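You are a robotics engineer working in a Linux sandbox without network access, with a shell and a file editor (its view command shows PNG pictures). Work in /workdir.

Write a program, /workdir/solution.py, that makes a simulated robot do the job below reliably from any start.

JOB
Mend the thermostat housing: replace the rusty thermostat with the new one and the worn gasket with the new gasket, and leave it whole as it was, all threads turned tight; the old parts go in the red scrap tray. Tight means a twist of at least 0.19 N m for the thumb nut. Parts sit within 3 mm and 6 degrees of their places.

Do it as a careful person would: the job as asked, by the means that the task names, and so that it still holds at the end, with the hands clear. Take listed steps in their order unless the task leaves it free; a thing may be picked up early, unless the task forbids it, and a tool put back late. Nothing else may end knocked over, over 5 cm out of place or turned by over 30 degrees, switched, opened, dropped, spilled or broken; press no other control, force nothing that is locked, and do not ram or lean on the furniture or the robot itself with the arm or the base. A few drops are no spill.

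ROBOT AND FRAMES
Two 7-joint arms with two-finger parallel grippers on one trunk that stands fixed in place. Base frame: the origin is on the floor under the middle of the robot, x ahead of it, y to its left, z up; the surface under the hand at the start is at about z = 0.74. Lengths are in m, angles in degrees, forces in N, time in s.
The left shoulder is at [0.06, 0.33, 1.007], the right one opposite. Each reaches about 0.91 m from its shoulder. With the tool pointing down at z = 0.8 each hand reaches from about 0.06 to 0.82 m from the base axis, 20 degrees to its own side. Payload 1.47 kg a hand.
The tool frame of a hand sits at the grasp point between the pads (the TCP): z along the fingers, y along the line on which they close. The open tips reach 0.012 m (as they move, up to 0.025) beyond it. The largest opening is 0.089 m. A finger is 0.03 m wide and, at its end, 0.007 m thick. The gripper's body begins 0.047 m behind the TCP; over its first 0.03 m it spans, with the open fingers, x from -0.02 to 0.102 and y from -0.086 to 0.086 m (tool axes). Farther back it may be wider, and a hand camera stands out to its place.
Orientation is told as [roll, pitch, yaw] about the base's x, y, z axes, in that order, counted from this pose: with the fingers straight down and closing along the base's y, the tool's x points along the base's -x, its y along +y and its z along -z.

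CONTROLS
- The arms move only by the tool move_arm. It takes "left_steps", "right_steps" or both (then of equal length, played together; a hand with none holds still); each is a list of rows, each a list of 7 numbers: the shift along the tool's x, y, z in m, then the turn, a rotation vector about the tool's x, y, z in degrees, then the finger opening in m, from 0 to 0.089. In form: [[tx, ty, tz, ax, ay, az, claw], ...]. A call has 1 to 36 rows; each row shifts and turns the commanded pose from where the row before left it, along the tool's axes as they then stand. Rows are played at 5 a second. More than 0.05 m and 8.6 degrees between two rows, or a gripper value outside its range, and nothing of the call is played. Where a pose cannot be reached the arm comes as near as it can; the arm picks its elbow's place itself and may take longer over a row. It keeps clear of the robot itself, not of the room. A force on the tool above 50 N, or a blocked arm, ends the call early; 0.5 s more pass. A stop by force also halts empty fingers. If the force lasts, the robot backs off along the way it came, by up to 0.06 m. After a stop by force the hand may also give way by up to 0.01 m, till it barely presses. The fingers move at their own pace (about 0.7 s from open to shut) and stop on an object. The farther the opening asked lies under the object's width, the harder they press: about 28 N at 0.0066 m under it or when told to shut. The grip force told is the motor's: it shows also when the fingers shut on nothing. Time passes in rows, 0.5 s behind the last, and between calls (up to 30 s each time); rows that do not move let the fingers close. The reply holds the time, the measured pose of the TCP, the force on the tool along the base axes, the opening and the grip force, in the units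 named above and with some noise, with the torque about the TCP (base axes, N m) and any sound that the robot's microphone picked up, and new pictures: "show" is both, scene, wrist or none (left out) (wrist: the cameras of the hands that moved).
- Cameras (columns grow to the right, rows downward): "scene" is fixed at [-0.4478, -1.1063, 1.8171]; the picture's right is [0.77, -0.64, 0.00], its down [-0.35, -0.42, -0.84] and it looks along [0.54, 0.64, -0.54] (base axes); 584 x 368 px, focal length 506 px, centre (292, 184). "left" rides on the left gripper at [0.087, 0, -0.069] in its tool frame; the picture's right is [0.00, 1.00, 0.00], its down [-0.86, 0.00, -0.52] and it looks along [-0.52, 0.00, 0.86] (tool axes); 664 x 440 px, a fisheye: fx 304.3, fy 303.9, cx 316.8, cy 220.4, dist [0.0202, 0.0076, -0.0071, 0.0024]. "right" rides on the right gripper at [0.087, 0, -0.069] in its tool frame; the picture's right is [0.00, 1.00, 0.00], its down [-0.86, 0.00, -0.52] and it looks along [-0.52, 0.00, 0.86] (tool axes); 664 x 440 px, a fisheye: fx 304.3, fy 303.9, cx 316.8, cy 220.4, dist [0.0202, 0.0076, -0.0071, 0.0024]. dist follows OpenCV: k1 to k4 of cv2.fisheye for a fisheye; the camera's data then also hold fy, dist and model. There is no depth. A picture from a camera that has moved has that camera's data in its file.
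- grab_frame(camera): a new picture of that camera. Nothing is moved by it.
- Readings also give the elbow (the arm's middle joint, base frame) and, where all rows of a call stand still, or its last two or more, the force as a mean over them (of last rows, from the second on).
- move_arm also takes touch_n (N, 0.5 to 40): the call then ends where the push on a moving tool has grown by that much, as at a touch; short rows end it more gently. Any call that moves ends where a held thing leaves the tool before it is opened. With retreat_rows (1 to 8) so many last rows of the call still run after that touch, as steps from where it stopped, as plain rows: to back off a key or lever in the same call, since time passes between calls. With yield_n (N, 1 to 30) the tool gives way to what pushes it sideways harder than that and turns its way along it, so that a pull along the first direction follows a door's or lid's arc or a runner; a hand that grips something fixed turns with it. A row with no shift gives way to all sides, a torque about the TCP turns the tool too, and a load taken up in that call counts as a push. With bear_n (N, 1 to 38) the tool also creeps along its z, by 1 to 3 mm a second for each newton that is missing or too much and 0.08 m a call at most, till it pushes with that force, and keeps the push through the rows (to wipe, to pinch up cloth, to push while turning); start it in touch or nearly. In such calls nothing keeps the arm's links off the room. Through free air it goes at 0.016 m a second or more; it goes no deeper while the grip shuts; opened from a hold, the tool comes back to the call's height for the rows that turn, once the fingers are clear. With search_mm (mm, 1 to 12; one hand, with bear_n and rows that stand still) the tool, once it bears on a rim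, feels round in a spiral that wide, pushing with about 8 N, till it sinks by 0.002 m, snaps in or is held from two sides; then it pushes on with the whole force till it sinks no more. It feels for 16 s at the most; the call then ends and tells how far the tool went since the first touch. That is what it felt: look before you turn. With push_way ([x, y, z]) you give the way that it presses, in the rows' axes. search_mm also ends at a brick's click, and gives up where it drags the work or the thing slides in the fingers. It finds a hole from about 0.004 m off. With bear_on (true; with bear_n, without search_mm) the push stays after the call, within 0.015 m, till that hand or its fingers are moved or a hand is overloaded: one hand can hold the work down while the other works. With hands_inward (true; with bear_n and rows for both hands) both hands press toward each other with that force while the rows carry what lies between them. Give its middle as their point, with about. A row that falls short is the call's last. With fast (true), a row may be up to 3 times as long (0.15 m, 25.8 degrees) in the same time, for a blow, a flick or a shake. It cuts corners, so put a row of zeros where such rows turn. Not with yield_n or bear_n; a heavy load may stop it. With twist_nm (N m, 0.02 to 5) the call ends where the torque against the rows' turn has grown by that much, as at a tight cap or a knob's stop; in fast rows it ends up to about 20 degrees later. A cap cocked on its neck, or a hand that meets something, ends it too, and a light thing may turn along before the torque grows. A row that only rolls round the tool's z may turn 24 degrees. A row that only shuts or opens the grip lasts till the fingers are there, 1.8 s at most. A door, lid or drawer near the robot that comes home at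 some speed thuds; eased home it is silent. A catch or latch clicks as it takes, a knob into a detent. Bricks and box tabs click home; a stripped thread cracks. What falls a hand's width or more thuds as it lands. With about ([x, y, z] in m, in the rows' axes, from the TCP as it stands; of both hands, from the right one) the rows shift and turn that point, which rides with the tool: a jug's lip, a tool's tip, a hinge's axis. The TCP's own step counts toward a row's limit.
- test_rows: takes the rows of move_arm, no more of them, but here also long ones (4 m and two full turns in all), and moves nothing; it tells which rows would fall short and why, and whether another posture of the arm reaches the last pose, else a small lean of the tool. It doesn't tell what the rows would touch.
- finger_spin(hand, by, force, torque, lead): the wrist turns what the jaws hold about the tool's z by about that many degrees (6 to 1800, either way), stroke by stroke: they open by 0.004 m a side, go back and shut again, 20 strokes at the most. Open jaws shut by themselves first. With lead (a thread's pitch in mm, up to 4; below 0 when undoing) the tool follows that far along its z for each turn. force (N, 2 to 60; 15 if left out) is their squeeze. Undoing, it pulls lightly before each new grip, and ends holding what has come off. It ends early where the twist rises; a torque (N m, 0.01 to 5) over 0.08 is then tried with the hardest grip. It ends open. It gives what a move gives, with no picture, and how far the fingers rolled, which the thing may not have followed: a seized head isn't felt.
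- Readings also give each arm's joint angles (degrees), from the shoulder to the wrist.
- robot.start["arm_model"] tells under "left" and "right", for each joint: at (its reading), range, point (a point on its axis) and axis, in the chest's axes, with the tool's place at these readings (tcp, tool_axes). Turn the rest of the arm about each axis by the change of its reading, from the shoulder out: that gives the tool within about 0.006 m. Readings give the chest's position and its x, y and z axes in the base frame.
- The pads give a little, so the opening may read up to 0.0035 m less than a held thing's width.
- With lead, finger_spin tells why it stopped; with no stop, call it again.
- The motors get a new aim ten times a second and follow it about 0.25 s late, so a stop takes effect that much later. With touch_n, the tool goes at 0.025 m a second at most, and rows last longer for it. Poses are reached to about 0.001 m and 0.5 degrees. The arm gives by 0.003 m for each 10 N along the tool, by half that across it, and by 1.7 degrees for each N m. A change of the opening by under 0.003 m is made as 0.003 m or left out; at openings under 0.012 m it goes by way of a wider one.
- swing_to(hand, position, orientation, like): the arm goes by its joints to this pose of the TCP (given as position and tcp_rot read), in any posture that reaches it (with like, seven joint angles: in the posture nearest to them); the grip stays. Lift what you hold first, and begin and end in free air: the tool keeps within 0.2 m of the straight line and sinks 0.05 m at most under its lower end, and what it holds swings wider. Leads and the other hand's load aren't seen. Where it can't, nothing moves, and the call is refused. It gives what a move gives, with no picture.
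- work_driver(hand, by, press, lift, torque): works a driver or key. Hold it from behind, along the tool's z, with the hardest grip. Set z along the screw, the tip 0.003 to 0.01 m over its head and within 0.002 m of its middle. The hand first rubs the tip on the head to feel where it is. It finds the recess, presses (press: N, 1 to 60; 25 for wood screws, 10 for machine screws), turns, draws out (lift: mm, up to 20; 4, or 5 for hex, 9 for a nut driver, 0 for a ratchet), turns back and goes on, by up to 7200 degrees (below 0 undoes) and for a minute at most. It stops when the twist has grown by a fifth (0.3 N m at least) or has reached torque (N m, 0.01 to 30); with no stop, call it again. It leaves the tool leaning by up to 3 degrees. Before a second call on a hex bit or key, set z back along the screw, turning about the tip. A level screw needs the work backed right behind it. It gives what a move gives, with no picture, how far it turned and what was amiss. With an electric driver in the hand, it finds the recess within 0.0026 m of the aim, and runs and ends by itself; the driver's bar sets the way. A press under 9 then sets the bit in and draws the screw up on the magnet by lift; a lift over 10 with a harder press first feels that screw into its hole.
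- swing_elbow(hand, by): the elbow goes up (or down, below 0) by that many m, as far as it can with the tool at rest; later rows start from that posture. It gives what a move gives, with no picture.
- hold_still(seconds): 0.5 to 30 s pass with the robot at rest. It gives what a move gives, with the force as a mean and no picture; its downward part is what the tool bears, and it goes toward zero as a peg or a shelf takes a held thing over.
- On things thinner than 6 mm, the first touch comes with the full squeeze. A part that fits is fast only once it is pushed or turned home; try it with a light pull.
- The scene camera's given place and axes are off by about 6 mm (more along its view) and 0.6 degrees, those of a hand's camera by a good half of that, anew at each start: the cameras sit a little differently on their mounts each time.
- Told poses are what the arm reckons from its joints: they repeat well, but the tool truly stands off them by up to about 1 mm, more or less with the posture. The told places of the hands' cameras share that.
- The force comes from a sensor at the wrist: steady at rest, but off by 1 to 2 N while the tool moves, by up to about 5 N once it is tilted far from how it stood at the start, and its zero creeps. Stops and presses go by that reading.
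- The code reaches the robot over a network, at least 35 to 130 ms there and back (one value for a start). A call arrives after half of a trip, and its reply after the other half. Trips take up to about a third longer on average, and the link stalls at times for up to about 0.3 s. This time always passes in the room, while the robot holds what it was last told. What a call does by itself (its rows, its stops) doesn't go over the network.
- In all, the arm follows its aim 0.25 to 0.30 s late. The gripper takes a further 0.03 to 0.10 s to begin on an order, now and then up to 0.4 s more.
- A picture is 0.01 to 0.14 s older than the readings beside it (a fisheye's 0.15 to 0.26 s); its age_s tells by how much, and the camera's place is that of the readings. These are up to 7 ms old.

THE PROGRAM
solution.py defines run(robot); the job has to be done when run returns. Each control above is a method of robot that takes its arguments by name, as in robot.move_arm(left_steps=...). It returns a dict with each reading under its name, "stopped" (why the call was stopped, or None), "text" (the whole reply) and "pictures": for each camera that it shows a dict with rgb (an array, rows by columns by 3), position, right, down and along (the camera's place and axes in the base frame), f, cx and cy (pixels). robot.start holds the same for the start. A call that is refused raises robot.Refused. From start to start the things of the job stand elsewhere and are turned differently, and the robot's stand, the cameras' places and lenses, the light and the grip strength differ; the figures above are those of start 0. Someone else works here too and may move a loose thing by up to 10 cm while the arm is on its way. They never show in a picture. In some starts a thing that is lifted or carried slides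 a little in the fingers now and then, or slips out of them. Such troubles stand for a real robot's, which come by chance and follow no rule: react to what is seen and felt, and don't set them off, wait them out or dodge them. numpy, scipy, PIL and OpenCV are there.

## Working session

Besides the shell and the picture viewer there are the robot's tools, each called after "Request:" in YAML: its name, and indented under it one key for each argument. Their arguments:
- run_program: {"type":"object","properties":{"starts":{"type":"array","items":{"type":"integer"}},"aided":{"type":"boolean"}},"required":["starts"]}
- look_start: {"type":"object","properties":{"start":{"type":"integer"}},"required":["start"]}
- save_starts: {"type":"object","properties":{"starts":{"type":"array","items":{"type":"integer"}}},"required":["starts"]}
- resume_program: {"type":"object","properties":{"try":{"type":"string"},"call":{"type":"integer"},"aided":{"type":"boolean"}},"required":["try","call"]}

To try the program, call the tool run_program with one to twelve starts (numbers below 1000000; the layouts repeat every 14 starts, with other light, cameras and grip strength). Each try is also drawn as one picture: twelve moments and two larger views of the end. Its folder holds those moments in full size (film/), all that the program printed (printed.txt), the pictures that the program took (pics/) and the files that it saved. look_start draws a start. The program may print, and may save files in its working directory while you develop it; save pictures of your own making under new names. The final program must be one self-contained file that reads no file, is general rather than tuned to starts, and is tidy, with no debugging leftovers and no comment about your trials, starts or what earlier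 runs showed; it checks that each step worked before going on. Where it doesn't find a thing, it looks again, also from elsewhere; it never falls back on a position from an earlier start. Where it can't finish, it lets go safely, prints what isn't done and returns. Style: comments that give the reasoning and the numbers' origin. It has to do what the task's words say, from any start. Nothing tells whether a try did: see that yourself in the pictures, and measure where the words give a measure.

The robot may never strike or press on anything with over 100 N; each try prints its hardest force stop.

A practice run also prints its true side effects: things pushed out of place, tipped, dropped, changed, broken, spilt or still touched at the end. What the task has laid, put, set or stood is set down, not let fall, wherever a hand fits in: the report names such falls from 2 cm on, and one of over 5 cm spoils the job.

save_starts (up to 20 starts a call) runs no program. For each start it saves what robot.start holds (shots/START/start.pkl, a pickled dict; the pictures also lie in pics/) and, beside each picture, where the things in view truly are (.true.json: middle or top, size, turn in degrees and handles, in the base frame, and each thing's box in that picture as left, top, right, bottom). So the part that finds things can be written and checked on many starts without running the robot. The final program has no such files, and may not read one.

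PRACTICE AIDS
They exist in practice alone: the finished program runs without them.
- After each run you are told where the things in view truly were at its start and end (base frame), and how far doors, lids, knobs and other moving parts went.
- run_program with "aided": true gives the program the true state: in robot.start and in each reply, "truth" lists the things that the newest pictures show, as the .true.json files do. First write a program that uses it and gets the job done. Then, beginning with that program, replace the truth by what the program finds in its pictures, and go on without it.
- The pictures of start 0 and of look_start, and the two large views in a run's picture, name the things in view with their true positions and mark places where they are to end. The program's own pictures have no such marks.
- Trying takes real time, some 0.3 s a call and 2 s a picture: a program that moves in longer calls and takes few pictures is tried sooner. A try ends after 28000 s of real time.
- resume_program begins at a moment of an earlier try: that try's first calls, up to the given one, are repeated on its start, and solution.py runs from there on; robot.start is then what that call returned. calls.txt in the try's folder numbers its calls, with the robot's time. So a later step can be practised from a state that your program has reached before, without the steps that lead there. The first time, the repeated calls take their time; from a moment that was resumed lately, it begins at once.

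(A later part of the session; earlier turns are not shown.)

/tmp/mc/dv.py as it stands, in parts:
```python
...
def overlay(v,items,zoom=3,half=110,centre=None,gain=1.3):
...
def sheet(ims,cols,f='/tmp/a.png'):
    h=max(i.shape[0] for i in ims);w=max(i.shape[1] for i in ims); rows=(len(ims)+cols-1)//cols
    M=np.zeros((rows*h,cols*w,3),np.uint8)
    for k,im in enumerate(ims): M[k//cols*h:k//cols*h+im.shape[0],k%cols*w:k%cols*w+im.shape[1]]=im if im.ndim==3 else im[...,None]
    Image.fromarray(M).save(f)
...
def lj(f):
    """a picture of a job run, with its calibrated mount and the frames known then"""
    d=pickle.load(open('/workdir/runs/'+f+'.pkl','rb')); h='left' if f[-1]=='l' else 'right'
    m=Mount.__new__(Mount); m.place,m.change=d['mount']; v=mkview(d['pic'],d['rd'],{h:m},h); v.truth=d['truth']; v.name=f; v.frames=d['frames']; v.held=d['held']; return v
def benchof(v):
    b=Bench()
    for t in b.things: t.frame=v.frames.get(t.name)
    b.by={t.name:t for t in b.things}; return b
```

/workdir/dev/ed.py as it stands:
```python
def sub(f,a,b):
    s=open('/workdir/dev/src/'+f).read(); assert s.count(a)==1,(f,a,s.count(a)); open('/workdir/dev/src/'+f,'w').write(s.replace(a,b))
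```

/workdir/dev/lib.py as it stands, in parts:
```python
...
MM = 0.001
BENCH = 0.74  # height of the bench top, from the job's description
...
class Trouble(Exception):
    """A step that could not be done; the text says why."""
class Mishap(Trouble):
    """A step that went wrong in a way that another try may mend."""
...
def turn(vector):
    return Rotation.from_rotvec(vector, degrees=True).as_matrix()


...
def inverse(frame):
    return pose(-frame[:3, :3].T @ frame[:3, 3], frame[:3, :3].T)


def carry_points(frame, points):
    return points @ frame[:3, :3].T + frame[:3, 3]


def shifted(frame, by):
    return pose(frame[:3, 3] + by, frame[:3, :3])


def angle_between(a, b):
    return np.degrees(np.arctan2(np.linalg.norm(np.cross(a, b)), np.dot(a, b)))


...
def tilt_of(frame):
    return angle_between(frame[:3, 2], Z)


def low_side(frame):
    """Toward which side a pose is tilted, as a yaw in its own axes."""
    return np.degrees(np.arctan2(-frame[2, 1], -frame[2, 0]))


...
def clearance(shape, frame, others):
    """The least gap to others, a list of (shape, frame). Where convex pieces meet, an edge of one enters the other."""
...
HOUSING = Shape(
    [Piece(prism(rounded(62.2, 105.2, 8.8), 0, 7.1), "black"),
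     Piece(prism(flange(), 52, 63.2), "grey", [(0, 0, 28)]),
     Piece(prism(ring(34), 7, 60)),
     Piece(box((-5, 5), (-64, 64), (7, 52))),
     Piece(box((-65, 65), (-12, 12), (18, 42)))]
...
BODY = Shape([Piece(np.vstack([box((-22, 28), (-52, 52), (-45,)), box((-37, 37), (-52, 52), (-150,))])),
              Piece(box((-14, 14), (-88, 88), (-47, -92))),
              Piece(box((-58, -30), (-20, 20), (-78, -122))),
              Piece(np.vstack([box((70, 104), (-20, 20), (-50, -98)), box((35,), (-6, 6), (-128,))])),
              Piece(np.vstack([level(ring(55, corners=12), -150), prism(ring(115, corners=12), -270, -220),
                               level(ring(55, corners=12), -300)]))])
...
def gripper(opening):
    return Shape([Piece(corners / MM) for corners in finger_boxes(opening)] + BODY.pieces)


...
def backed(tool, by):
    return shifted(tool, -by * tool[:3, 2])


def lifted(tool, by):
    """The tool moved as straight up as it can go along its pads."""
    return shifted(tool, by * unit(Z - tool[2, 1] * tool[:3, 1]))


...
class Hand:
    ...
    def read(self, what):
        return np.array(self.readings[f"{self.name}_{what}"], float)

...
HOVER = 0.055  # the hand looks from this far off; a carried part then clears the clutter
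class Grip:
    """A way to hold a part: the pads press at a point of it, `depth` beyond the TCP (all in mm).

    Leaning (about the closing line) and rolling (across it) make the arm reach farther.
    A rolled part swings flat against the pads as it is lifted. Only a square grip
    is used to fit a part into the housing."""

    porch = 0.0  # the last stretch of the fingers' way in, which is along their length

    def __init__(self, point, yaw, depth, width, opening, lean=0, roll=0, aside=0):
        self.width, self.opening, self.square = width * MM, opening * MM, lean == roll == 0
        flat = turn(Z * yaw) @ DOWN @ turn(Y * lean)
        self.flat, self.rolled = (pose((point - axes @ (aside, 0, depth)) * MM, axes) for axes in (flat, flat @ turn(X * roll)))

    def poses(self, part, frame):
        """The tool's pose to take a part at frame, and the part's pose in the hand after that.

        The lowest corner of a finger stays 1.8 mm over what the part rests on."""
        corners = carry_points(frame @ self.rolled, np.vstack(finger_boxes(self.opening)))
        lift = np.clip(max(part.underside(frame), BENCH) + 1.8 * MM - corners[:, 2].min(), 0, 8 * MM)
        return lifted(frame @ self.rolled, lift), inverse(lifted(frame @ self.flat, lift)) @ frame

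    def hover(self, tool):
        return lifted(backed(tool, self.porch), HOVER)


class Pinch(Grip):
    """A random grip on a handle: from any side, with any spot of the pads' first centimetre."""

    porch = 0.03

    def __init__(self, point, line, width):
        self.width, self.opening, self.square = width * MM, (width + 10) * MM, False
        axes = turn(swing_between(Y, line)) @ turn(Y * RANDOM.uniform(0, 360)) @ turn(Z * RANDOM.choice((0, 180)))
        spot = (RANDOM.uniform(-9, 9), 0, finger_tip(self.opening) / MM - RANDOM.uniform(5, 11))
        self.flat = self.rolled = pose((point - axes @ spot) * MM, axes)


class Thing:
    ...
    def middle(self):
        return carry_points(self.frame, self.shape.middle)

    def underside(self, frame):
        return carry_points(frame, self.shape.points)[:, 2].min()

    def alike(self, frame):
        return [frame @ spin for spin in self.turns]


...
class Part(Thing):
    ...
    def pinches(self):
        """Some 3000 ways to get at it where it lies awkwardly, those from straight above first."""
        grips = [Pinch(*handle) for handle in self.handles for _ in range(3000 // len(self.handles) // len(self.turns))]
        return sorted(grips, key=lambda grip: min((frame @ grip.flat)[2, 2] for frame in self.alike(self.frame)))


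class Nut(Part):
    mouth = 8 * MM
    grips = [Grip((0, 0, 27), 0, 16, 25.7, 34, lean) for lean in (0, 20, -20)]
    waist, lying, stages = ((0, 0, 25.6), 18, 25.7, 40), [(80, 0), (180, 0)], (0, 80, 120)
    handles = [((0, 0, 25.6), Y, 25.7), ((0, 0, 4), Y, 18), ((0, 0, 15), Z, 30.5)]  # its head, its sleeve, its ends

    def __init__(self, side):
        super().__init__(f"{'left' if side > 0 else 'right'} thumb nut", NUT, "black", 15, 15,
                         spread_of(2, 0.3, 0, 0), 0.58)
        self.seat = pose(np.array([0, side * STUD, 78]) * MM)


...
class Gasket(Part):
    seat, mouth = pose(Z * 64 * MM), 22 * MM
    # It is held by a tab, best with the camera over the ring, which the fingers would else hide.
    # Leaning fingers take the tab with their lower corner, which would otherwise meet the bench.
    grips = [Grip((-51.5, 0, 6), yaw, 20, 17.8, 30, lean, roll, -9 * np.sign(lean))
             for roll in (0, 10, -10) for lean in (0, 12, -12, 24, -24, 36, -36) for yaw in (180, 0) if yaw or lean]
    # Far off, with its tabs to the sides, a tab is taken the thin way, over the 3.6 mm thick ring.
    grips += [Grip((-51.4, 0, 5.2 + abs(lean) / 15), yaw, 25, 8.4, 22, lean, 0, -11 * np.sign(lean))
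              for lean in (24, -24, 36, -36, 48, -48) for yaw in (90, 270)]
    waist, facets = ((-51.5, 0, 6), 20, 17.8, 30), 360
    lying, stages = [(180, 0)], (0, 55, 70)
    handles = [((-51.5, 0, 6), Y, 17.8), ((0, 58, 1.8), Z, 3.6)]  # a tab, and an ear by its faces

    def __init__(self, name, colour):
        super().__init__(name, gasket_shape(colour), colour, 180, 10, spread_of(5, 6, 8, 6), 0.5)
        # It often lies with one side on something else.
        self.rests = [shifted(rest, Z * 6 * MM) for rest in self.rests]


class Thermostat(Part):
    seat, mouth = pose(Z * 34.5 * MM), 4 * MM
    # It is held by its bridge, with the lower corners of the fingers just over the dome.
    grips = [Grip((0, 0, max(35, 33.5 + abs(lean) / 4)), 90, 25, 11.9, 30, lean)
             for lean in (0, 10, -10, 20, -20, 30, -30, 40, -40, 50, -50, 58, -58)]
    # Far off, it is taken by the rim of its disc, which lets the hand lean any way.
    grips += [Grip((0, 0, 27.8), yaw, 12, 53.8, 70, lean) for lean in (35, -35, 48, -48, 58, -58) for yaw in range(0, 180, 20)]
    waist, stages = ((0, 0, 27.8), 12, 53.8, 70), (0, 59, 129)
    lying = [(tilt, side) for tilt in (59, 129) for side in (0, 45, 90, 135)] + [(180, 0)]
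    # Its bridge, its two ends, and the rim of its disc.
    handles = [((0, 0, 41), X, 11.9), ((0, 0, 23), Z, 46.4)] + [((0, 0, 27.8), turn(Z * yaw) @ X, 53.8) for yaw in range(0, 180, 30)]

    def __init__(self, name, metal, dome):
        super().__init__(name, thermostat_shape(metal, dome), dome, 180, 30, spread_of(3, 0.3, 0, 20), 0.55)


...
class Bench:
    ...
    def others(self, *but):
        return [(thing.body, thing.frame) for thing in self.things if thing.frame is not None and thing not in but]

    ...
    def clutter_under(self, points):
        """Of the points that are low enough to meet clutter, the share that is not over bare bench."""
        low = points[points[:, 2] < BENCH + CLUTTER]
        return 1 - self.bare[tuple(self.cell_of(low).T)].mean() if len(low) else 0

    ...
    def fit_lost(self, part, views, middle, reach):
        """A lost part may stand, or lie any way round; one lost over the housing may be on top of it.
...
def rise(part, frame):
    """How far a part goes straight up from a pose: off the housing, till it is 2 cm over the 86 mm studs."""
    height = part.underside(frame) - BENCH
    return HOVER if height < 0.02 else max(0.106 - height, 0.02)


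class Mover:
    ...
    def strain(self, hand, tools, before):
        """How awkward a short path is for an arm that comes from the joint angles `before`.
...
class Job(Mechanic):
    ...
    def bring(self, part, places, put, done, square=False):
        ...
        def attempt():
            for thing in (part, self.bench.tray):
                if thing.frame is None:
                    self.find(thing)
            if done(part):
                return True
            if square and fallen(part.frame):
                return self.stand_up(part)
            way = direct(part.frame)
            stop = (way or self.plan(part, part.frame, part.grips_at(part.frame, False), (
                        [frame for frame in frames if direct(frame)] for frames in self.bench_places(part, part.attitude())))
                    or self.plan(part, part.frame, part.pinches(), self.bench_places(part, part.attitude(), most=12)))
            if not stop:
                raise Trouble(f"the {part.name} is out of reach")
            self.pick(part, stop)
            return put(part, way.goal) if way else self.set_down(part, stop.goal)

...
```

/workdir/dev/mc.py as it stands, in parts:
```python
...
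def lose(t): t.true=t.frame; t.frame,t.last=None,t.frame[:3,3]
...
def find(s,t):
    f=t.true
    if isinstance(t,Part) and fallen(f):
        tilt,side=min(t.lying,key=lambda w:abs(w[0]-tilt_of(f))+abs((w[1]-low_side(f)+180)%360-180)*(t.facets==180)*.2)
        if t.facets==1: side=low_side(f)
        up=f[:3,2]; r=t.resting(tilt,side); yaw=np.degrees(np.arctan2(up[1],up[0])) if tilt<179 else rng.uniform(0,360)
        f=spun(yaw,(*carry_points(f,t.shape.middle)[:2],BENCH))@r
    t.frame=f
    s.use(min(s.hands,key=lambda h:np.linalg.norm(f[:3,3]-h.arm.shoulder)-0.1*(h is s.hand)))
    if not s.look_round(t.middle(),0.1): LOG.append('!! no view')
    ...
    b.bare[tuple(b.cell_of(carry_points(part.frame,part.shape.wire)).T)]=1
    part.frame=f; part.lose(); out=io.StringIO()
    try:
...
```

```bash
cd /workdir/dev; python3 t44.py 2; python3 - <<'E'
from t40 import *
vs=[lj(p) for p in ['029_start2/168l','029_start2/170l']]; b=benchof(vs[0]); part=b.by['worn gasket']; part.frame=None
f=b.fit_lost(part,vs,np.array([.688,.096,.777]),0.04).frame
print(inverse(b.housing.frame)@f)
for p in ((-51.5,0,6),(51.5,0,6),(0,58,2),(0,-58,2)): print(p,carry_points(inverse(b.housing.frame)@f,np.array(p)*MM)*1e3)
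sheet([overlay(v,[(part.shape,f),(HOUSING,b.housing.frame)],zoom=3,half=130) for v in vs],2)
E
```

```text
2 [0.689 0.097 0.777] 37.181907000661894 31.139706852307096 clear -0.0011692281838542734
-0.1 w18 lean 18 z[-0.01 -0.31 -0.95] [-0.1 11.1 30. ] [ 4.6 13.5 30. ] [1.5 inf] clut 0.00 floor 51.2
-0.4 w18 lean 19 z[-0.04 -0.32 -0.95] [-0.4 11.  30. ] [ 4.2 14.3 30. ] [1.5 inf] clut 0.00 floor 50.5
-0.7 w18 lean 20 z[-0.11 -0.32 -0.94] [-0.7 11.2 30. ] [ 3.6 14.9 30. ] [0.7 inf] clut 0.00 floor 50.5
-0.8 w18 lean 18 z[-0.01 -0.31 -0.95] [-0.8 10.3 30. ] [ 3.4 13.9 30. ] [1.6 inf] clut 0.00 floor 50.8
-0.9 w18 lean 19 z[-0.04 -0.32 -0.95] [-0.9 10.4 30. ] [ 3.6 13.9 30. ] [0.7 inf] clut 0.00 floor 50.6
-1.0 w18 lean 18 z[ 0.   -0.31 -0.95] [-1. 10. 30.] [ 4.2 12.8 30. ] [1.5 inf] clut 0.00 floor 50.6
-1.0 w18 lean 18 z[ 0.03 -0.31 -0.95] [-1.   9.8 30. ] [ 4.2 13.7 30. ] [0.7 inf] clut 0.00 floor 50.9
-1.1 w18 lean 20 z[-0.1  -0.32 -0.94] [-1.1 10.9 30. ] [ 3.4 14.4 30. ] [1.6 inf] clut 0.00 floor 49.4
-1.2 w18 lean 19 z[-0.03 -0.32 -0.95] [-1.2 10.1 30. ] [ 4.2 13.9 30. ] [1.6 inf] clut 0.00 floor 50.7
-1.3 w18 lean 21 z[-0.15 -0.32 -0.93] [-1.3 10.7 29.2] [ 4.2 14.7 30. ] [0.7 inf] clut 0.00 floor 49.9
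-1.4 w18 lean 19 z[-0.09 -0.32 -0.94] [-1.4 10.2 29.7] [ 2.9 14.4 30. ] [0.7 inf] clut 0.00 floor 49.1
-1.5 w18 lean 18 z[ 0.09 -0.31 -0.95] [-1.5  9.5 29.7] [ 4.4 14.  30. ] [0.7 inf] clut 0.00 floor 49.6
-1.7 w18 lean 20 z[ 0.16 -0.3  -0.94] [-1.7 10.1 29.4] [ 5.2 12.9 30. ] [ 2. inf] clut 0.00 floor 48.7
-1.7 w18 lean 19 z[-0.07 -0.32 -0.94] [-1.7  9.7 29.6] [ 2.6 12.8 30. ] [0.7 inf] clut 0.00 floor 48.5
[[ 0.851 -0.089  0.517  0.041]
 [-0.091  0.946  0.313  0.074]
 [-0.517 -0.313  0.797  0.032]
 [ 0.     0.     0.     1.   ]]
(-51.5, 0, 6) [ 0.009 80.859 63.791]
(51.5, 0, 6) [87.679 71.444 10.553]
(0, 58, 2) [ 36.63  129.741  15.814]
(0, -58, 2) [46.919 20.062 52.156]
```

View /tmp/a.png

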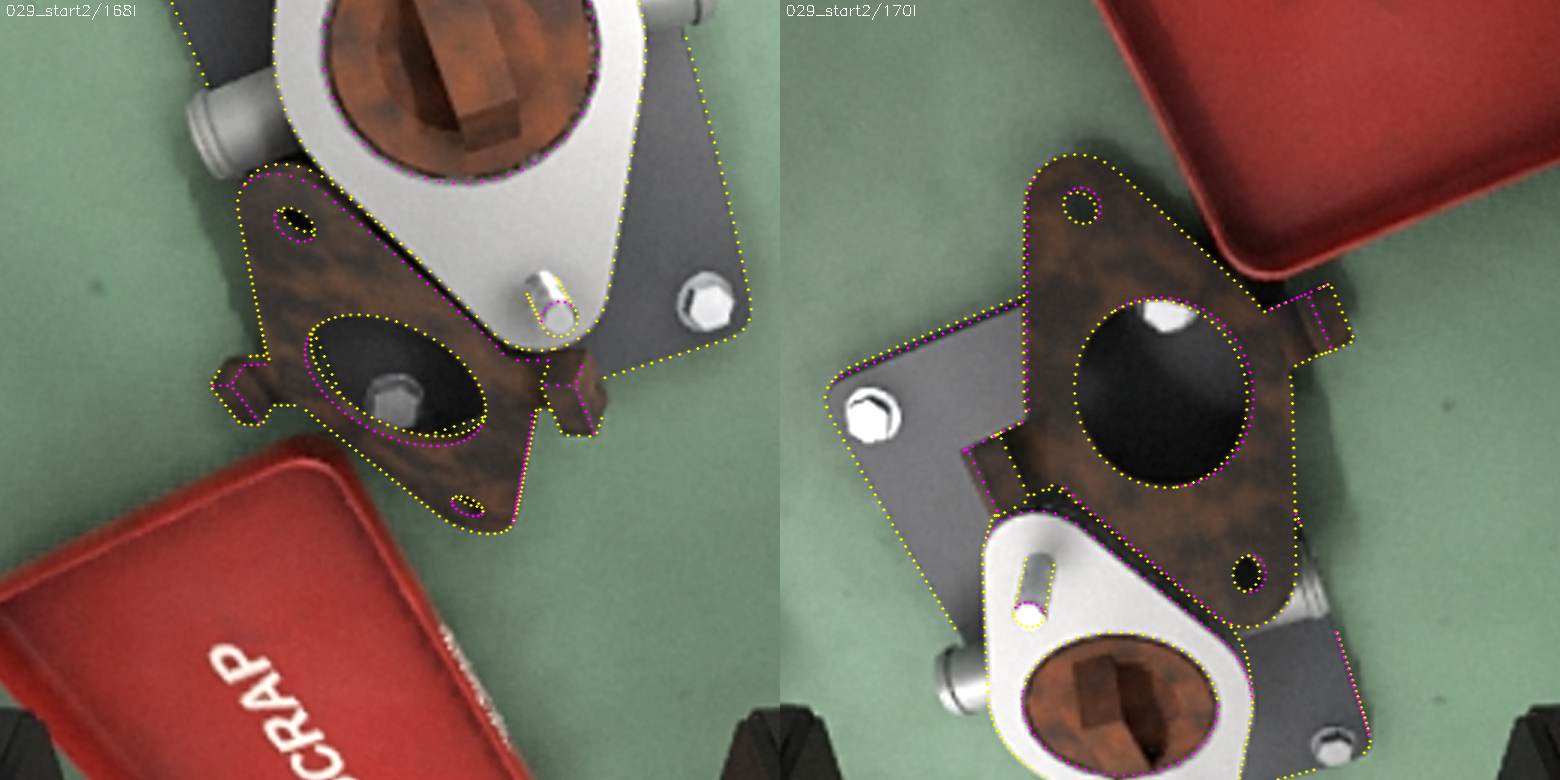

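```bash
cd /workdir/dev; python3 - <<'E'
from ed import sub
sub('35_parts.py','''    handles = [((-51.5, 0, 6), Y, 17.8), ((0, 58, 1.8), Z, 3.6)]  # a tab, and an ear by its faces
''','''    # A tab at its top, at its foot and the thin way, and an ear by its faces.
    handles = [((-51.5, 0, 11), Y, 17.8), ((-51.5, 0, 1), Y, 17.8), ((-51.4, 0, 12), X, 8.4), ((0, 60, 1.8), Z, 3.6)]
''')
E
./build.sh; python3 t43.py 2; rm -rf /tmp/mc; mkdir /tmp/mc; cp lib.py dv.py fake.py mc.py /tmp/mc; cd /tmp/mc; (OMP_NUM_THREADS=1 nohup python3 mc.py 0 150 > a.txt 2>&1 &); (OMP_NUM_THREADS=1 nohup python3 mc.py 150 150 > b.txt 2>&1 &) ; sleep 500; cat a.txt b.txt | wc -l; grep -h "FAIL\|!!" a.txt b.txt | cut -c1-200;  cat a.txt b.txt | grep -E " [0-9]{2,}s" | cut -c1-200
```

```text
2 ok 7s
  grip w18 porch 0.03 lean 18 -> 31
 pick worn gasket left from [0.686 0.095 0.772] tilt 37 to [0.56 0.28 0.74] tilt 0
  grip w18 porch 0.00 lean 0 -> 0
 pick worn gasket left from [0.558 0.28  0.74 ] tilt 0 to [0.782 0.255 0.744] tilt 0
254
6 L6 fit the new thermostat at [0.52 0.15] rel [-0.12 -0.03] gap 2 tilt 129 FAIL Trouble('the new thermostat is out of reach') picks 0 mishaps 0  7s 
7 L13 fit the new gasket at [ 0.57 -0.46] rel [-0.08 -0.43] gap 30 tilt 180 FAIL Trouble('all tries with the new gasket failed') picks 14 mishaps 0  11s 
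27 L0 fit the new gasket at [ 0.48 -0.15] rel [-0.16 -0.27] gap 30 tilt 180 FAIL Trouble('the new gasket is out of reach') picks 13 mishaps 0  25s 
52 L13 fit the new gasket at [ 0.6  -0.39] rel [-0.05 -0.36] gap 30 tilt 180 FAIL Trouble('all tries with the new gasket failed') picks 14 mishaps 0  21s 
92 L6 fit the new gasket at [ 0.61 -0.23] rel [-0.03 -0.41] gap 30 tilt 180 FAIL Trouble('all tries with the new gasket failed') picks 14 mishaps 0  11s 
97 L1 fit the new gasket at [ 0.55 -0.33] rel [-0.04 -0.3 ] gap 30 tilt 180 FAIL Trouble('all tries with the new gasket failed') picks 14 mishaps 0  13s 
175 L10 fit the new thermostat at [ 0.75 -0.  ] rel [ 0.06 -0.12] gap 2 tilt 129 ok picks 5 mishaps 1 {'there is no clear way for the hand; trying again'} 17s ['   !! no posture [ 0.753 -0.005  0.828]
186 L0 fit the new thermostat at [ 0.49 -0.02] rel [-0.15 -0.13] gap 7 tilt 129 FAIL Trouble('the new thermostat is out of reach') picks 0 mishaps 0  7s 
192 L11 fit the new gasket at [ 0.56 -0.28] rel [-0.04 -0.3 ] gap 30 tilt 180 FAIL Trouble('all tries with the new gasket failed') picks 14 mishaps 0  25s 
204 L10 fit the new thermostat at [0.85 0.02] rel [ 0.16 -0.1 ] gap 30 tilt 129 FAIL Trouble('the new thermostat is out of reach') picks 0 mishaps 0  4s 
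219 L2 fit the new gasket at [ 0.82 -0.49] rel [ 0.17 -0.51] gap 30 tilt 180 FAIL Trouble('the new gasket is out of reach') picks 0 mishaps 0  2s 
248 L7 fit the new gasket at [ 0.65 -0.04] rel [ 0.   -0.21] gap 30 tilt 180 FAIL Trouble('all tries with the new gasket failed') picks 14 mishaps 0  12s 
7 L13 fit the new gasket at [ 0.57 -0.46] rel [-0.08 -0.43] gap 30 tilt 180 FAIL Trouble('all tries with the new gasket failed') picks 14 mishaps 0  11s 
21 L4 fit the water outlet at [0.5  0.19] rel [-0.09  0.02] gap 1 tilt 117 ok picks 4 mishaps 0  21s 
27 L0 fit the new gasket at [ 0.48 -0.15] rel [-0.16 -0.27] gap 30 tilt 180 FAIL Trouble('the new gasket is out of reach') picks 13 mishaps 0  25s 
52 L13 fit the new gasket at [ 0.6  -0.39] rel [-0.05 -0.36] gap 30 tilt 180 FAIL Trouble('all tries with the new gasket failed') picks 14 mishaps 0  21s 
63 L6 fit the new thermostat at [0.47 0.06] rel [-0.17 -0.11] gap 30 tilt 129 ok picks 4 mishaps 0  10s 
73 L11 scrap the rusty thermostat at [0.5 0. ] rel [-0.09 -0.02] gap 2 tilt 129 ok picks 2 mishaps 0  11s 
92 L6 fit the new gasket at [ 0.61 -0.23] rel [-0.03 -0.41] gap 30 tilt 180 FAIL Trouble('all tries with the new gasket failed') picks 14 mishaps 0  11s 
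97 L1 fit the new gasket at [ 0.55 -0.33] rel [-0.04 -0.3 ] gap 30 tilt 180 FAIL Trouble('all tries with the new gasket failed') picks 14 mishaps 0  13s 
108 L0 fit the left thumb nut at [0.53 0.19] rel [-0.11  0.08] gap 30 tilt 80 ok picks 3 mishaps 0  26s 
110 L8 fit the right thumb nut at [ 0.45 -0.06] rel [-0.15 -0.13] gap 30 tilt 180 ok picks 4 mishaps 0  36s 
111 L6 take off the right thumb nut at [0.65 0.03] rel [ 0.   -0.14] gap 23 tilt 180 ok picks 3 mishaps 1 {'there is no clear way for the hand; trying again'} 12s 
118 L5 fit the right thumb nut at [ 0.44 -0.02] rel [-0.11  0.01] gap 20 tilt 80 ok picks 3 mishaps 0  25s 
122 L12 fit the left thumb nut at [0.56 0.27] rel [-0.13  0.1 ] gap 30 tilt 80 ok picks 3 mishaps 0  25s 
164 L7 take off the left thumb nut at [0.57 0.23] rel [-0.08  0.06] gap 4 tilt 80 ok picks 2 mishaps 0  23s 
175 L10 fit the new thermostat at [ 0.75 -0.  ] rel [ 0.06 -0.12] gap 2 tilt 129 ok picks 5 mishaps 1 {'there is no clear way for the hand; trying again'} 17s ['   !! no posture [ 0.753 -0.005  0.828]
192 L11 fit the new gasket at [ 0.56 -0.28] rel [-0.04 -0.3 ] gap 30 tilt 180 FAIL Trouble('all tries with the new gasket failed') picks 14 mishaps 0  25s 
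205 L7 fit the right thumb nut at [0.53 0.16] rel [-0.12 -0.01] gap 30 tilt 80 ok picks 3 mishaps 0  27s 
218 L8 fit the right thumb nut at [0.45 0.02] rel [-0.14 -0.05] gap 30 tilt 180 ok picks 4 mishaps 0  37s 
230 L8 take off the left thumb nut at [0.72 0.16] rel [0.12 0.09] gap 30 tilt 80 ok picks 2 mishaps 0  22s 
231 L2 fit the new thermostat at [ 0.47 -0.07] rel [-0.18 -0.09] gap 28 tilt 180 ok picks 6 mishaps 0  22s 
233 L1 take off the left thumb nut at [ 0.46 -0.02] rel [-0.13  0.02] gap 30 tilt 80 ok picks 2 mishaps 0  27s 
247 L4 fit the water outlet at [0.5  0.23] rel [-0.09  0.06] gap 3 tilt 117 ok picks 3 mishaps 0  11s 
248 L7 fit the new gasket at [ 0.65 -0.04] rel [ 0.   -0.21] gap 30 tilt 180 FAIL Trouble('all tries with the new gasket failed') picks 14 mishaps 0  12s 
```

```bash
cd /workdir/dev; sleep 60; cat /tmp/mc/a.txt /tmp/mc/b.txt | wc -l; grep -h "FAIL" /tmp/mc/[ab].txt | cut -c1-140 | tail -6; python3 mc.py 0 0 7 | grep -v swing | head -12; cat > t45.py <<'E'
src=open('mc.py').read(); import sys
exec(src[:src.index("    part.frame=f; part.lose()")]+'''    part.frame=f; print(k,part.middle(),tilt_of(f),low_side(f))
    R=[]
    for grip in part.pinches():
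        for frame in part.alike(part.frame):
            if (frame@grip.rolled)[2,2]>-0.15: continue
            tool=grip.poses(part,frame)[0]; body=carry_points(tool,BODY.wire); porch=backed(tool,grip.porch)
            if body[:,2].min()<BENCH+0.008: continue
            g=[clearance(gripper(grip.opening),spot,b.others(part))*1e3 for spot in (tool,porch,lifted(porch,HOVER/2))]
            gs=[clearance(gripper(grip.opening),spot,[(part.shape,frame)])*1e3 for spot in (tool,porch,lifted(porch,HOVER/2))]
            fl=1e3*(carry_points(tool,gripper(grip.opening).points)[:,2].min()-BENCH)
            st=[job.strain(h,[tool,grip.hover(tool),shifted(porch,Z*rise(part,frame))],h.read('joint angles')) for h in job.hands]
            R.append((min(g+gs+[fl])-20*(min(st)>1e9),'w%.0f lean %.0f z%s'%(grip.width*1e3,angle_between(tool[:3,2],-Z),tool[:3,2].round(2)),np.round(g,1),np.round(gs,1),np.round(st,1),'clut %.2f'%b.clutter_under(body),'floor %.1f'%fl))
    for r in sorted(R,key=lambda r:-r[0])[:7]: print('%.1f'%r[0],*r[1:])
''')
E
python3 t45.py 0 0 6 186 204
```

```text
288
186 L0 fit the new thermostat at [ 0.49 -0.02] rel [-0.15 -0.13] gap 7 tilt 129 FAIL Trouble('the new thermostat is out of reach') picks 0 m
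192 L11 fit the new gasket at [ 0.56 -0.28] rel [-0.04 -0.3 ] gap 30 tilt 180 FAIL Trouble('all tries with the new gasket failed') picks 14 
204 L10 fit the new thermostat at [0.85 0.02] rel [ 0.16 -0.1 ] gap 30 tilt 129 FAIL Trouble('the new thermostat is out of reach') picks 0 m
219 L2 fit the new gasket at [ 0.82 -0.49] rel [ 0.17 -0.51] gap 30 tilt 180 FAIL Trouble('the new gasket is out of reach') picks 0 mishaps 
248 L7 fit the new gasket at [ 0.65 -0.04] rel [ 0.   -0.21] gap 30 tilt 180 FAIL Trouble('all tries with the new gasket failed') picks 14 m
282 L10 fit the new gasket at [ 0.66 -0.34] rel [-0.04 -0.46] gap 30 tilt 180 FAIL Trouble('all tries with the new gasket failed') picks 14 
7 L13 fit the new gasket at [ 0.57 -0.46] rel [-0.08 -0.43] gap 30 tilt 180 FAIL Trouble('all tries with the new gasket failed') picks 14 mishaps 0  16s 
  grip w18 porch 0.00 lean 30 -> 80
 pick new gasket right from [ 0.568 -0.46   0.751] tilt 180 to [ 0.467 -0.305  0.792] tilt 70
  grip w18 porch 0.00 lean 30 -> 80
 pick new gasket right from [ 0.47  -0.31   0.751] tilt 180 to [ 0.467 -0.305  0.792] tilt 70
  grip w18 porch 0.00 lean 30 -> 80
 pick new gasket right from [ 0.47  -0.31   0.751] tilt 180 to [ 0.467 -0.305  0.792] tilt 70
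  grip w18 porch 0.00 lean 30 -> 80
 pick new gasket right from [ 0.47  -0.31   0.751] tilt 180 to [ 0.467 -0.305  0.792] tilt 70
  grip w18 porch 0.00 lean 30 -> 80
 pick new gasket right from [ 0.47  -0.31   0.751] tilt 180 to [ 0.467 -0.315  0.792] tilt 70
  grip w18 porch 0.00 lean 30 -> 80
6 [0.519 0.146 0.764] 129.0 45.00000000000001
0.5 w54 lean 34 z[ 0.02  0.56 -0.83] [ 4.6 11.7 20. ] [ 4.9 14.4 30. ] [0.4 3.1] clut 0.00 floor 0.5
0.5 w54 lean 34 z[-0.04  0.55 -0.83] [ 4.6 11.7 20.1] [ 5.  15.2 30. ] [0.4 3. ] clut 0.00 floor 0.5
0.5 w46 lean 39 z[-0.44 -0.45 -0.78] [1.  5.2 6.5] [ 4.8 13.2 29. ] [1.3 inf] clut 0.37 floor 0.5
0.5 w46 lean 39 z[-0.41 -0.48 -0.78] [1.8 5.  6.4] [ 4.8 13.4 29.7] [1.3 inf] clut 0.34 floor 0.5
0.5 w54 lean 34 z[ 0.02  0.56 -0.83] [ 5.1 11.3 20.2] [ 4.9 16.2 30. ] [0.4 3.1] clut 0.00 floor 0.5
0.5 w54 lean 35 z[ 0.06  0.57 -0.82] [ 4.6 11.7 19.9] [ 4.8 15.9 30. ] [0.4 3. ] clut 0.00 floor 0.5
0.3 w46 lean 39 z[-0.39 -0.5  -0.77] [1.  4.  5.8] [ 4.8 13.4 30. ] [0.4 inf] clut 0.32 floor 0.3
186 [ 0.494 -0.017  0.764] 129.0 45.00000000000001
0.9 w54 lean 56 z[ 0.78  0.29 -0.55] [ 0.9 27.1 30. ] [ 5.   9.1 14.8] [1.4 3.1] clut 0.00 floor 5.3
0.8 w46 lean 39 z[ 0.62  0.14 -0.77] [12.7 26.8 30. ] [ 4.8 13.3 29.7] [1.6 inf] clut 0.00 floor 0.8
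0.8 w46 lean 39 z[ 0.63  0.   -0.78] [25.6 26.  30. ] [ 4.8 13.3 29.3] [1.3 0.8] clut 0.00 floor 0.8
0.8 w46 lean 39 z[ 0.63  0.   -0.78] [20.6 23.8 30. ] [ 4.8 13.3 29.4] [1.3 0.8] clut 0.00 floor 0.8
0.7 w46 lean 39 z[ 0.63  0.07 -0.78] [27.  28.1 30. ] [ 4.8 12.7 29.7] [0.9 1.4] clut 0.00 floor 0.7
0.7 w46 lean 40 z[ 0.61  0.19 -0.77] [12.7 29.1 30. ] [ 4.8 12.8 29.8] [0.8 inf] clut 0.00 floor 0.7
0.7 w54 lean 12 z[-0.12  0.18 -0.98] [ 0.7 19.1 30. ] [ 5.   8.9 25.1] [0.4 1.8] clut 0.00 floor 6.5
204 [0.854 0.016 0.764] 129.0 89.99999999999999
1.2 w54 lean 38 z[ 0.54 -0.3  -0.79] [14.7 22.3 30. ] [ 5.  10.5 28.9] [ 2. inf] clut 0.00 floor 1.2
0.5 w46 lean 46 z[ 0.52 -0.49 -0.69] [18.6 16.  24.2] [ 4.8 13.3 27.5] [2.4 inf] clut 0.31 floor 0.5
0.1 w54 lean 42 z[ 0.55 -0.37 -0.74] [13.  17.6 25.7] [ 4.5 11.1 24.9] [1.8 inf] clut 0.00 floor 0.1
0.0 w46 lean 46 z[ 0.52 -0.5  -0.7 ] [19.2 16.  24.7] [ 4.8 13.3 26.8] [2.5 inf] clut 0.33 floor 0.0
-0.5 w54 lean 39 z[ 0.54 -0.32 -0.78] [ 3.3  3.3 14.7] [ 5.   8.8 24.4] [ 3. inf] clut 0.42 floor -0.5
-1.9 w54 lean 38 z[ 0.53 -0.3  -0.79] [11.2 17.3 27.3] [ 5.   9.8 29.4] [1.7 inf] clut 0.50 floor -1.9
-2.0 w54 lean 53 z[ 0.58 -0.54 -0.61] [-2.  -0.8  6.6] [ 5.  10.9 22.5] [1.6 inf] clut 0.36 floor 1.3
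```

```bash
cd /workdir/dev; python3 - <<'E'
from ed import sub
sub('35_parts.py','''        lift = np.clip(max(part.underside(frame), BENCH) + 1.8 * MM - corners[:, 2].min(), 0, 8 * MM)
        return lifted(frame @ self.rolled, lift), inverse(lifted(frame @ self.flat, lift)) @ frame
''','''        lift = Z * np.clip(max(part.underside(frame), BENCH) + 1.8 * MM - corners[:, 2].min(), 0, self.give)
        return shifted(frame @ self.rolled, lift), inverse(shifted(frame @ self.flat, lift)) @ frame
''')
sub('35_parts.py','''    porch = 0.0  # the last stretch of the fingers' way in, which is along their length
''','''    porch = 0.0  # the last stretch of the fingers' way in, which is along their length
    give = 8 * MM  # how much higher the pads may sit and still hold
''')
sub('35_parts.py','''    porch = 0.03
''','''    porch, give = 0.03, MM
''')
s=open('mc.py').read(); s=s.replace("tilt,side=min(t.lying,key","tilt,side=min(t.lying+[(0,0)]*isinstance(t,Gasket),key"); open('mc.py','w').write(s)
E
./build.sh; cp lib.py mc.py /tmp/mc; (cd /tmp/mc; OMP_NUM_THREADS=1 python3 mc.py 0 0 6 186 204 7 27 52 219 | grep -v "swing" > a.txt &) ; OMP_NUM_THREADS=1 python3 t43.py 1 2 3 9 10; sleep 20; cat /tmp/mc/a.txt | cut -c1-150
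```

```text
1 ok 4s
  grip w34 porch 0.03 lean 5 -> 6
 pick water outlet left from [ 0.443 -0.086  0.776] tilt 115 to [0.39  0.063 0.779] tilt 117
  grip w34 porch 0.00 lean 36 -> 67
 pick water outlet left from [0.39  0.063 0.778] tilt 117 to [0.391 0.026 0.753] tilt 20
  grip w34 porch 0.00 lean 20 -> 0
 pick water outlet left from [0.392 0.026 0.753] tilt 20 to [ 0.595 -0.03   0.807] tilt 0
2 ok 7s
  grip w18 porch 0.03 lean 18 -> 35
 pick worn gasket left from [0.686 0.095 0.772] tilt 37 to [0.56 0.28 0.74] tilt 0
  grip w18 porch 0.00 lean 0 -> 0
 pick worn gasket left from [0.56  0.279 0.74 ] tilt 0 to [0.782 0.255 0.744] tilt 0
3 FAIL Trouble('the left thumb nut is out of reach') 24s

9 ok 1s
  grip w34 porch 0.00 lean 39 -> 65
 pick water outlet left from [0.488 0.103 0.779] tilt 115 to [ 0.424 -0.061  0.753] tilt 20
10 ok 8s
  grip w34 porch 0.03 lean 21 -> 22
 pick water outlet left from [0.902 0.109 0.779] tilt 116 to [0.543 0.082 0.778] tilt 117
  grip w34 porch 0.00 lean 36 -> 67
 pick water outlet right from [0.543 0.082 0.778] tilt 117 to [0.526 0.109 0.753] tilt 20
6 L6 fit the new thermostat at [0.52 0.15] rel [-0.12 -0.03] gap 2 tilt 129 FAIL Trouble('the new thermostat is out of reach') picks 0 mishaps 0  6s 
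186 L0 fit the new thermostat at [ 0.49 -0.02] rel [-0.15 -0.13] gap 7 tilt 129 FAIL Trouble('the new thermostat is out of reach') picks 0 mishaps 0  
204 L10 fit the new thermostat at [0.85 0.02] rel [ 0.16 -0.1 ] gap 30 tilt 129 FAIL Trouble('the new thermostat is out of reach') picks 0 mishaps 0  
7 L13 fit the new gasket at [ 0.57 -0.46] rel [-0.08 -0.43] gap 30 tilt 180 ok picks 2 mishaps 0  1s 
  grip w18 porch 0.00 lean 30 -> 80
 pick new gasket right from [ 0.568 -0.46   0.751] tilt 180 to [ 0.467 -0.305  0.792] tilt 70
  grip w18 porch 0.00 lean 0 -> 0
 pick new gasket right from [ 0.47 -0.31  0.74] tilt 0 to [ 0.643 -0.03   0.804] tilt 0
27 L0 fit the new gasket at [ 0.48 -0.15] rel [-0.16 -0.27] gap 30 tilt 180 ok picks 3 mishaps 0  3s 
  grip w18 porch 0.00 lean 30 -> 80
 pick new gasket right from [ 0.48  -0.154  0.751] tilt 180 to [ 0.807 -0.165  0.792] tilt 70
  grip w18 porch 0.00 lean 12 -> 12
 pick new gasket right from [ 0.81 -0.16  0.74] tilt 0 to [0.42 0.31 0.74] tilt 0
  grip w18 porch 0.00 lean 0 -> 0
 pick new gasket right from [0.421 0.309 0.74 ] tilt 0 to [0.644 0.116 0.804] tilt 0
52 L13 fit the new gasket at [ 0.6  -0.39] rel [-0.05 -0.36] gap 30 tilt 180 ok picks 2 mishaps 0  1s 
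  grip w18 porch 0.00 lean 30 -> 80
 pick new gasket right from [ 0.596 -0.387  0.751] tilt 180 to [ 0.467 -0.315  0.792] tilt 70
  grip w18 porch 0.00 lean 0 -> 0
 pick new gasket right from [ 0.47 -0.31  0.74] tilt 0 to [ 0.643 -0.03   0.804] tilt 0
219 L2 fit the new gasket at [ 0.82 -0.49] rel [ 0.17 -0.51] gap 30 tilt 180 FAIL Trouble('the new gasket is out of reach') picks 0 mishaps 0  2s 
```

```bash
cd /workdir/dev; python3 - <<'E'
from ed import sub
sub('35_parts.py','''((0, 0, 4), Y, 18)''','''((0, 0, 0), Y, 18)''')
sub('35_parts.py','''    # Its bridge, its two ends, and the rim of its disc.
    handles = [((0, 0, 41), X, 11.9), ((0, 0, 23), Z, 46.4)] + [((0, 0, 27.8), turn(Z * yaw) @ X, 53.8) for yaw in range(0, 180, 30)]
''','''    # Its bridge, and all round its body and the rim of its disc.
    handles = [((0, 0, 43), X, 11.9)] + [((0, 0, z), turn(Z * yaw) @ X, width)
                                         for z, width in ((6, 29.5), (27.8, 53.8)) for yaw in range(0, 180, 30)]
''')
sub('50_job.py','''                raise Trouble(f"the {part.name} is out of reach")
            self.pick''','''                part.lose()
                raise Mishap("it seems to be out of reach")
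            self.pick''')
E
./build.sh; cp lib.py mc.py /tmp/mc; (cd /tmp/mc; OMP_NUM_THREADS=1 python3 mc.py 0 0 6 186 204 | grep -v "swing" > a.txt &) ; OMP_NUM_THREADS=1 python3 t43.py 3 3 ; sleep 20; cat /tmp/mc/a.txt | cut -c1-150
```

```text
3 ok 26s
  grip w18 porch 0.03 lean 23 -> 15
 pick left thumb nut right from [0.522 0.024 0.778] tilt 171 to [0.41 0.09 0.77] tilt 180
  grip w26 porch 0.00 lean 20 -> 40
 pick left thumb nut left from [0.41 0.09 0.77] tilt 180 to [0.401 0.081 0.766] tilt 120
  grip w26 porch 0.00 lean 20 -> 60
 pick left thumb nut left from [0.399 0.079 0.749] tilt 80 to [0.41 0.09 0.74] tilt 0
6 L6 fit the new thermostat at [0.52 0.15] rel [-0.12 -0.03] gap 2 tilt 129 ok picks 5 mishaps 0  18s 
  grip w30 porch 0.03 lean 14 -> 14
 pick new thermostat left from [0.506 0.133 0.779] tilt 129 to [0.517 0.087 0.779] tilt 129
  grip w54 porch 0.00 lean 0 -> 0
 pick new thermostat left from [0.517 0.087 0.779] tilt 129 to [0.521 0.084 0.779] tilt 129
  grip w54 porch 0.00 lean 10 -> 60
 pick new thermostat left from [0.521 0.084 0.779] tilt 129 to [0.525 0.081 0.751] tilt 59
  grip w54 porch 0.00 lean 20 -> 39
 pick new thermostat left from [0.525 0.081 0.751] tilt 59 to [0.53 0.1  0.74] tilt 0
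  grip w12 porch 0.00 lean 0 -> 0
 pick new thermostat left from [0.531 0.1   0.74 ] tilt 0 to [0.643 0.172 0.775] tilt 0
186 L0 fit the new thermostat at [ 0.49 -0.02] rel [-0.15 -0.13] gap 7 tilt 129 ok picks 4 mishaps 0  4s 
  grip w30 porch 0.03 lean 12 -> 12
 pick new thermostat left from [ 0.512 -0.016  0.779] tilt 129 to [0.449 0.326 0.779] tilt 129
  grip w54 porch 0.00 lean 30 -> 40
 pick new thermostat left from [0.449 0.326 0.779] tilt 129 to [0.435 0.329 0.751] tilt 59
  grip w54 porch 0.00 lean 30 -> 29
 pick new thermostat left from [0.435 0.329 0.751] tilt 59 to [0.44 0.31 0.74] tilt 0
  grip w12 porch 0.00 lean 0 -> 0
 pick new thermostat left from [0.44  0.309 0.74 ] tilt 0 to [0.644 0.116 0.775] tilt 0
204 L10 fit the new thermostat at [0.85 0.02] rel [ 0.16 -0.1 ] gap 30 tilt 129 ok picks 4 mishaps 0  6s 
  grip w30 porch 0.03 lean 41 -> 41
 pick new thermostat left from [ 0.856 -0.002  0.779] tilt 129 to [ 0.529 -0.116  0.779] tilt 129
  grip w54 porch 0.00 lean 30 -> 40
 pick new thermostat right from [ 0.529 -0.116  0.779] tilt 129 to [ 0.53  -0.117  0.75 ] tilt 59
  grip w54 porch 0.00 lean 30 -> 29
 pick new thermostat right from [ 0.53  -0.117  0.75 ] tilt 59 to [ 0.52 -0.1   0.74] tilt 0
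  grip w12 porch 0.00 lean 0 -> 0
 pick new thermostat left from [ 0.522 -0.101  0.74 ] tilt 0 to [0.695 0.118 0.775] tilt 0
```

```bash
cd /workdir; ls; ls dev dev/src; wc -l dev/src/*; cat dev/mk.sh dev/build.sh
```

```text
dev
pics
runs
shots
solution.py
start0
dev:
base.py
build.sh
devtail.py
dims.py
dv.py
e1.py
e2.py
e3.py
e4.py
ed.py
fake.py
geo.py
lg.sh
lib.py
maps.py
margins.py
mc.py
mk.sh
mkres.py
mont.py
mounts.pkl
old
src
src_bak1
src_bak2
t1.py
t10.py
t11.py
t12.py
t13.py
t14.py
t15.py
t16.py
t17.py
t18.py
t19.py
t2.py
t20.py
t21.py
t22.py
t23.py
t24.py
t25.py
t26.py
t27.py
t28.py
t3.py
t30.py
t31.py
t32.py
t33.py
t34.py
t35.py
t4.py
t40.py
t41.py
t42.py
t43.py
t44.py
t45.py
t5.py
t6.py
t7.py
t8.py
t9.py

dev/src:
00_head.py
10_shapes.py
15_models.py
17_gripper.py
20_view.py
25_fit.py
30_hand.py
35_parts.py
40_bench.py
45_moves.py
50_job.py
90_run.py
   89 dev/src/00_head.py
  144 dev/src/10_shapes.py
   55 dev/src/15_models.py
   43 dev/src/17_gripper.py
   94 dev/src/20_view.py
  193 dev/src/25_fit.py
  194 dev/src/30_hand.py
  189 dev/src/35_parts.py
  181 dev/src/40_bench.py
  170 dev/src/45_moves.py
  448 dev/src/50_job.py
    4 dev/src/90_run.py
 1804 total
#!/bin/bash
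cd /workdir/dev; ./build.sh; cat lib.py devtail.py $1 > ../solution.py; cd ..; python3 -c "import solution"
#!/bin/bash
cd /workdir/dev; cat src/[0-9]*.py > lib.py
```

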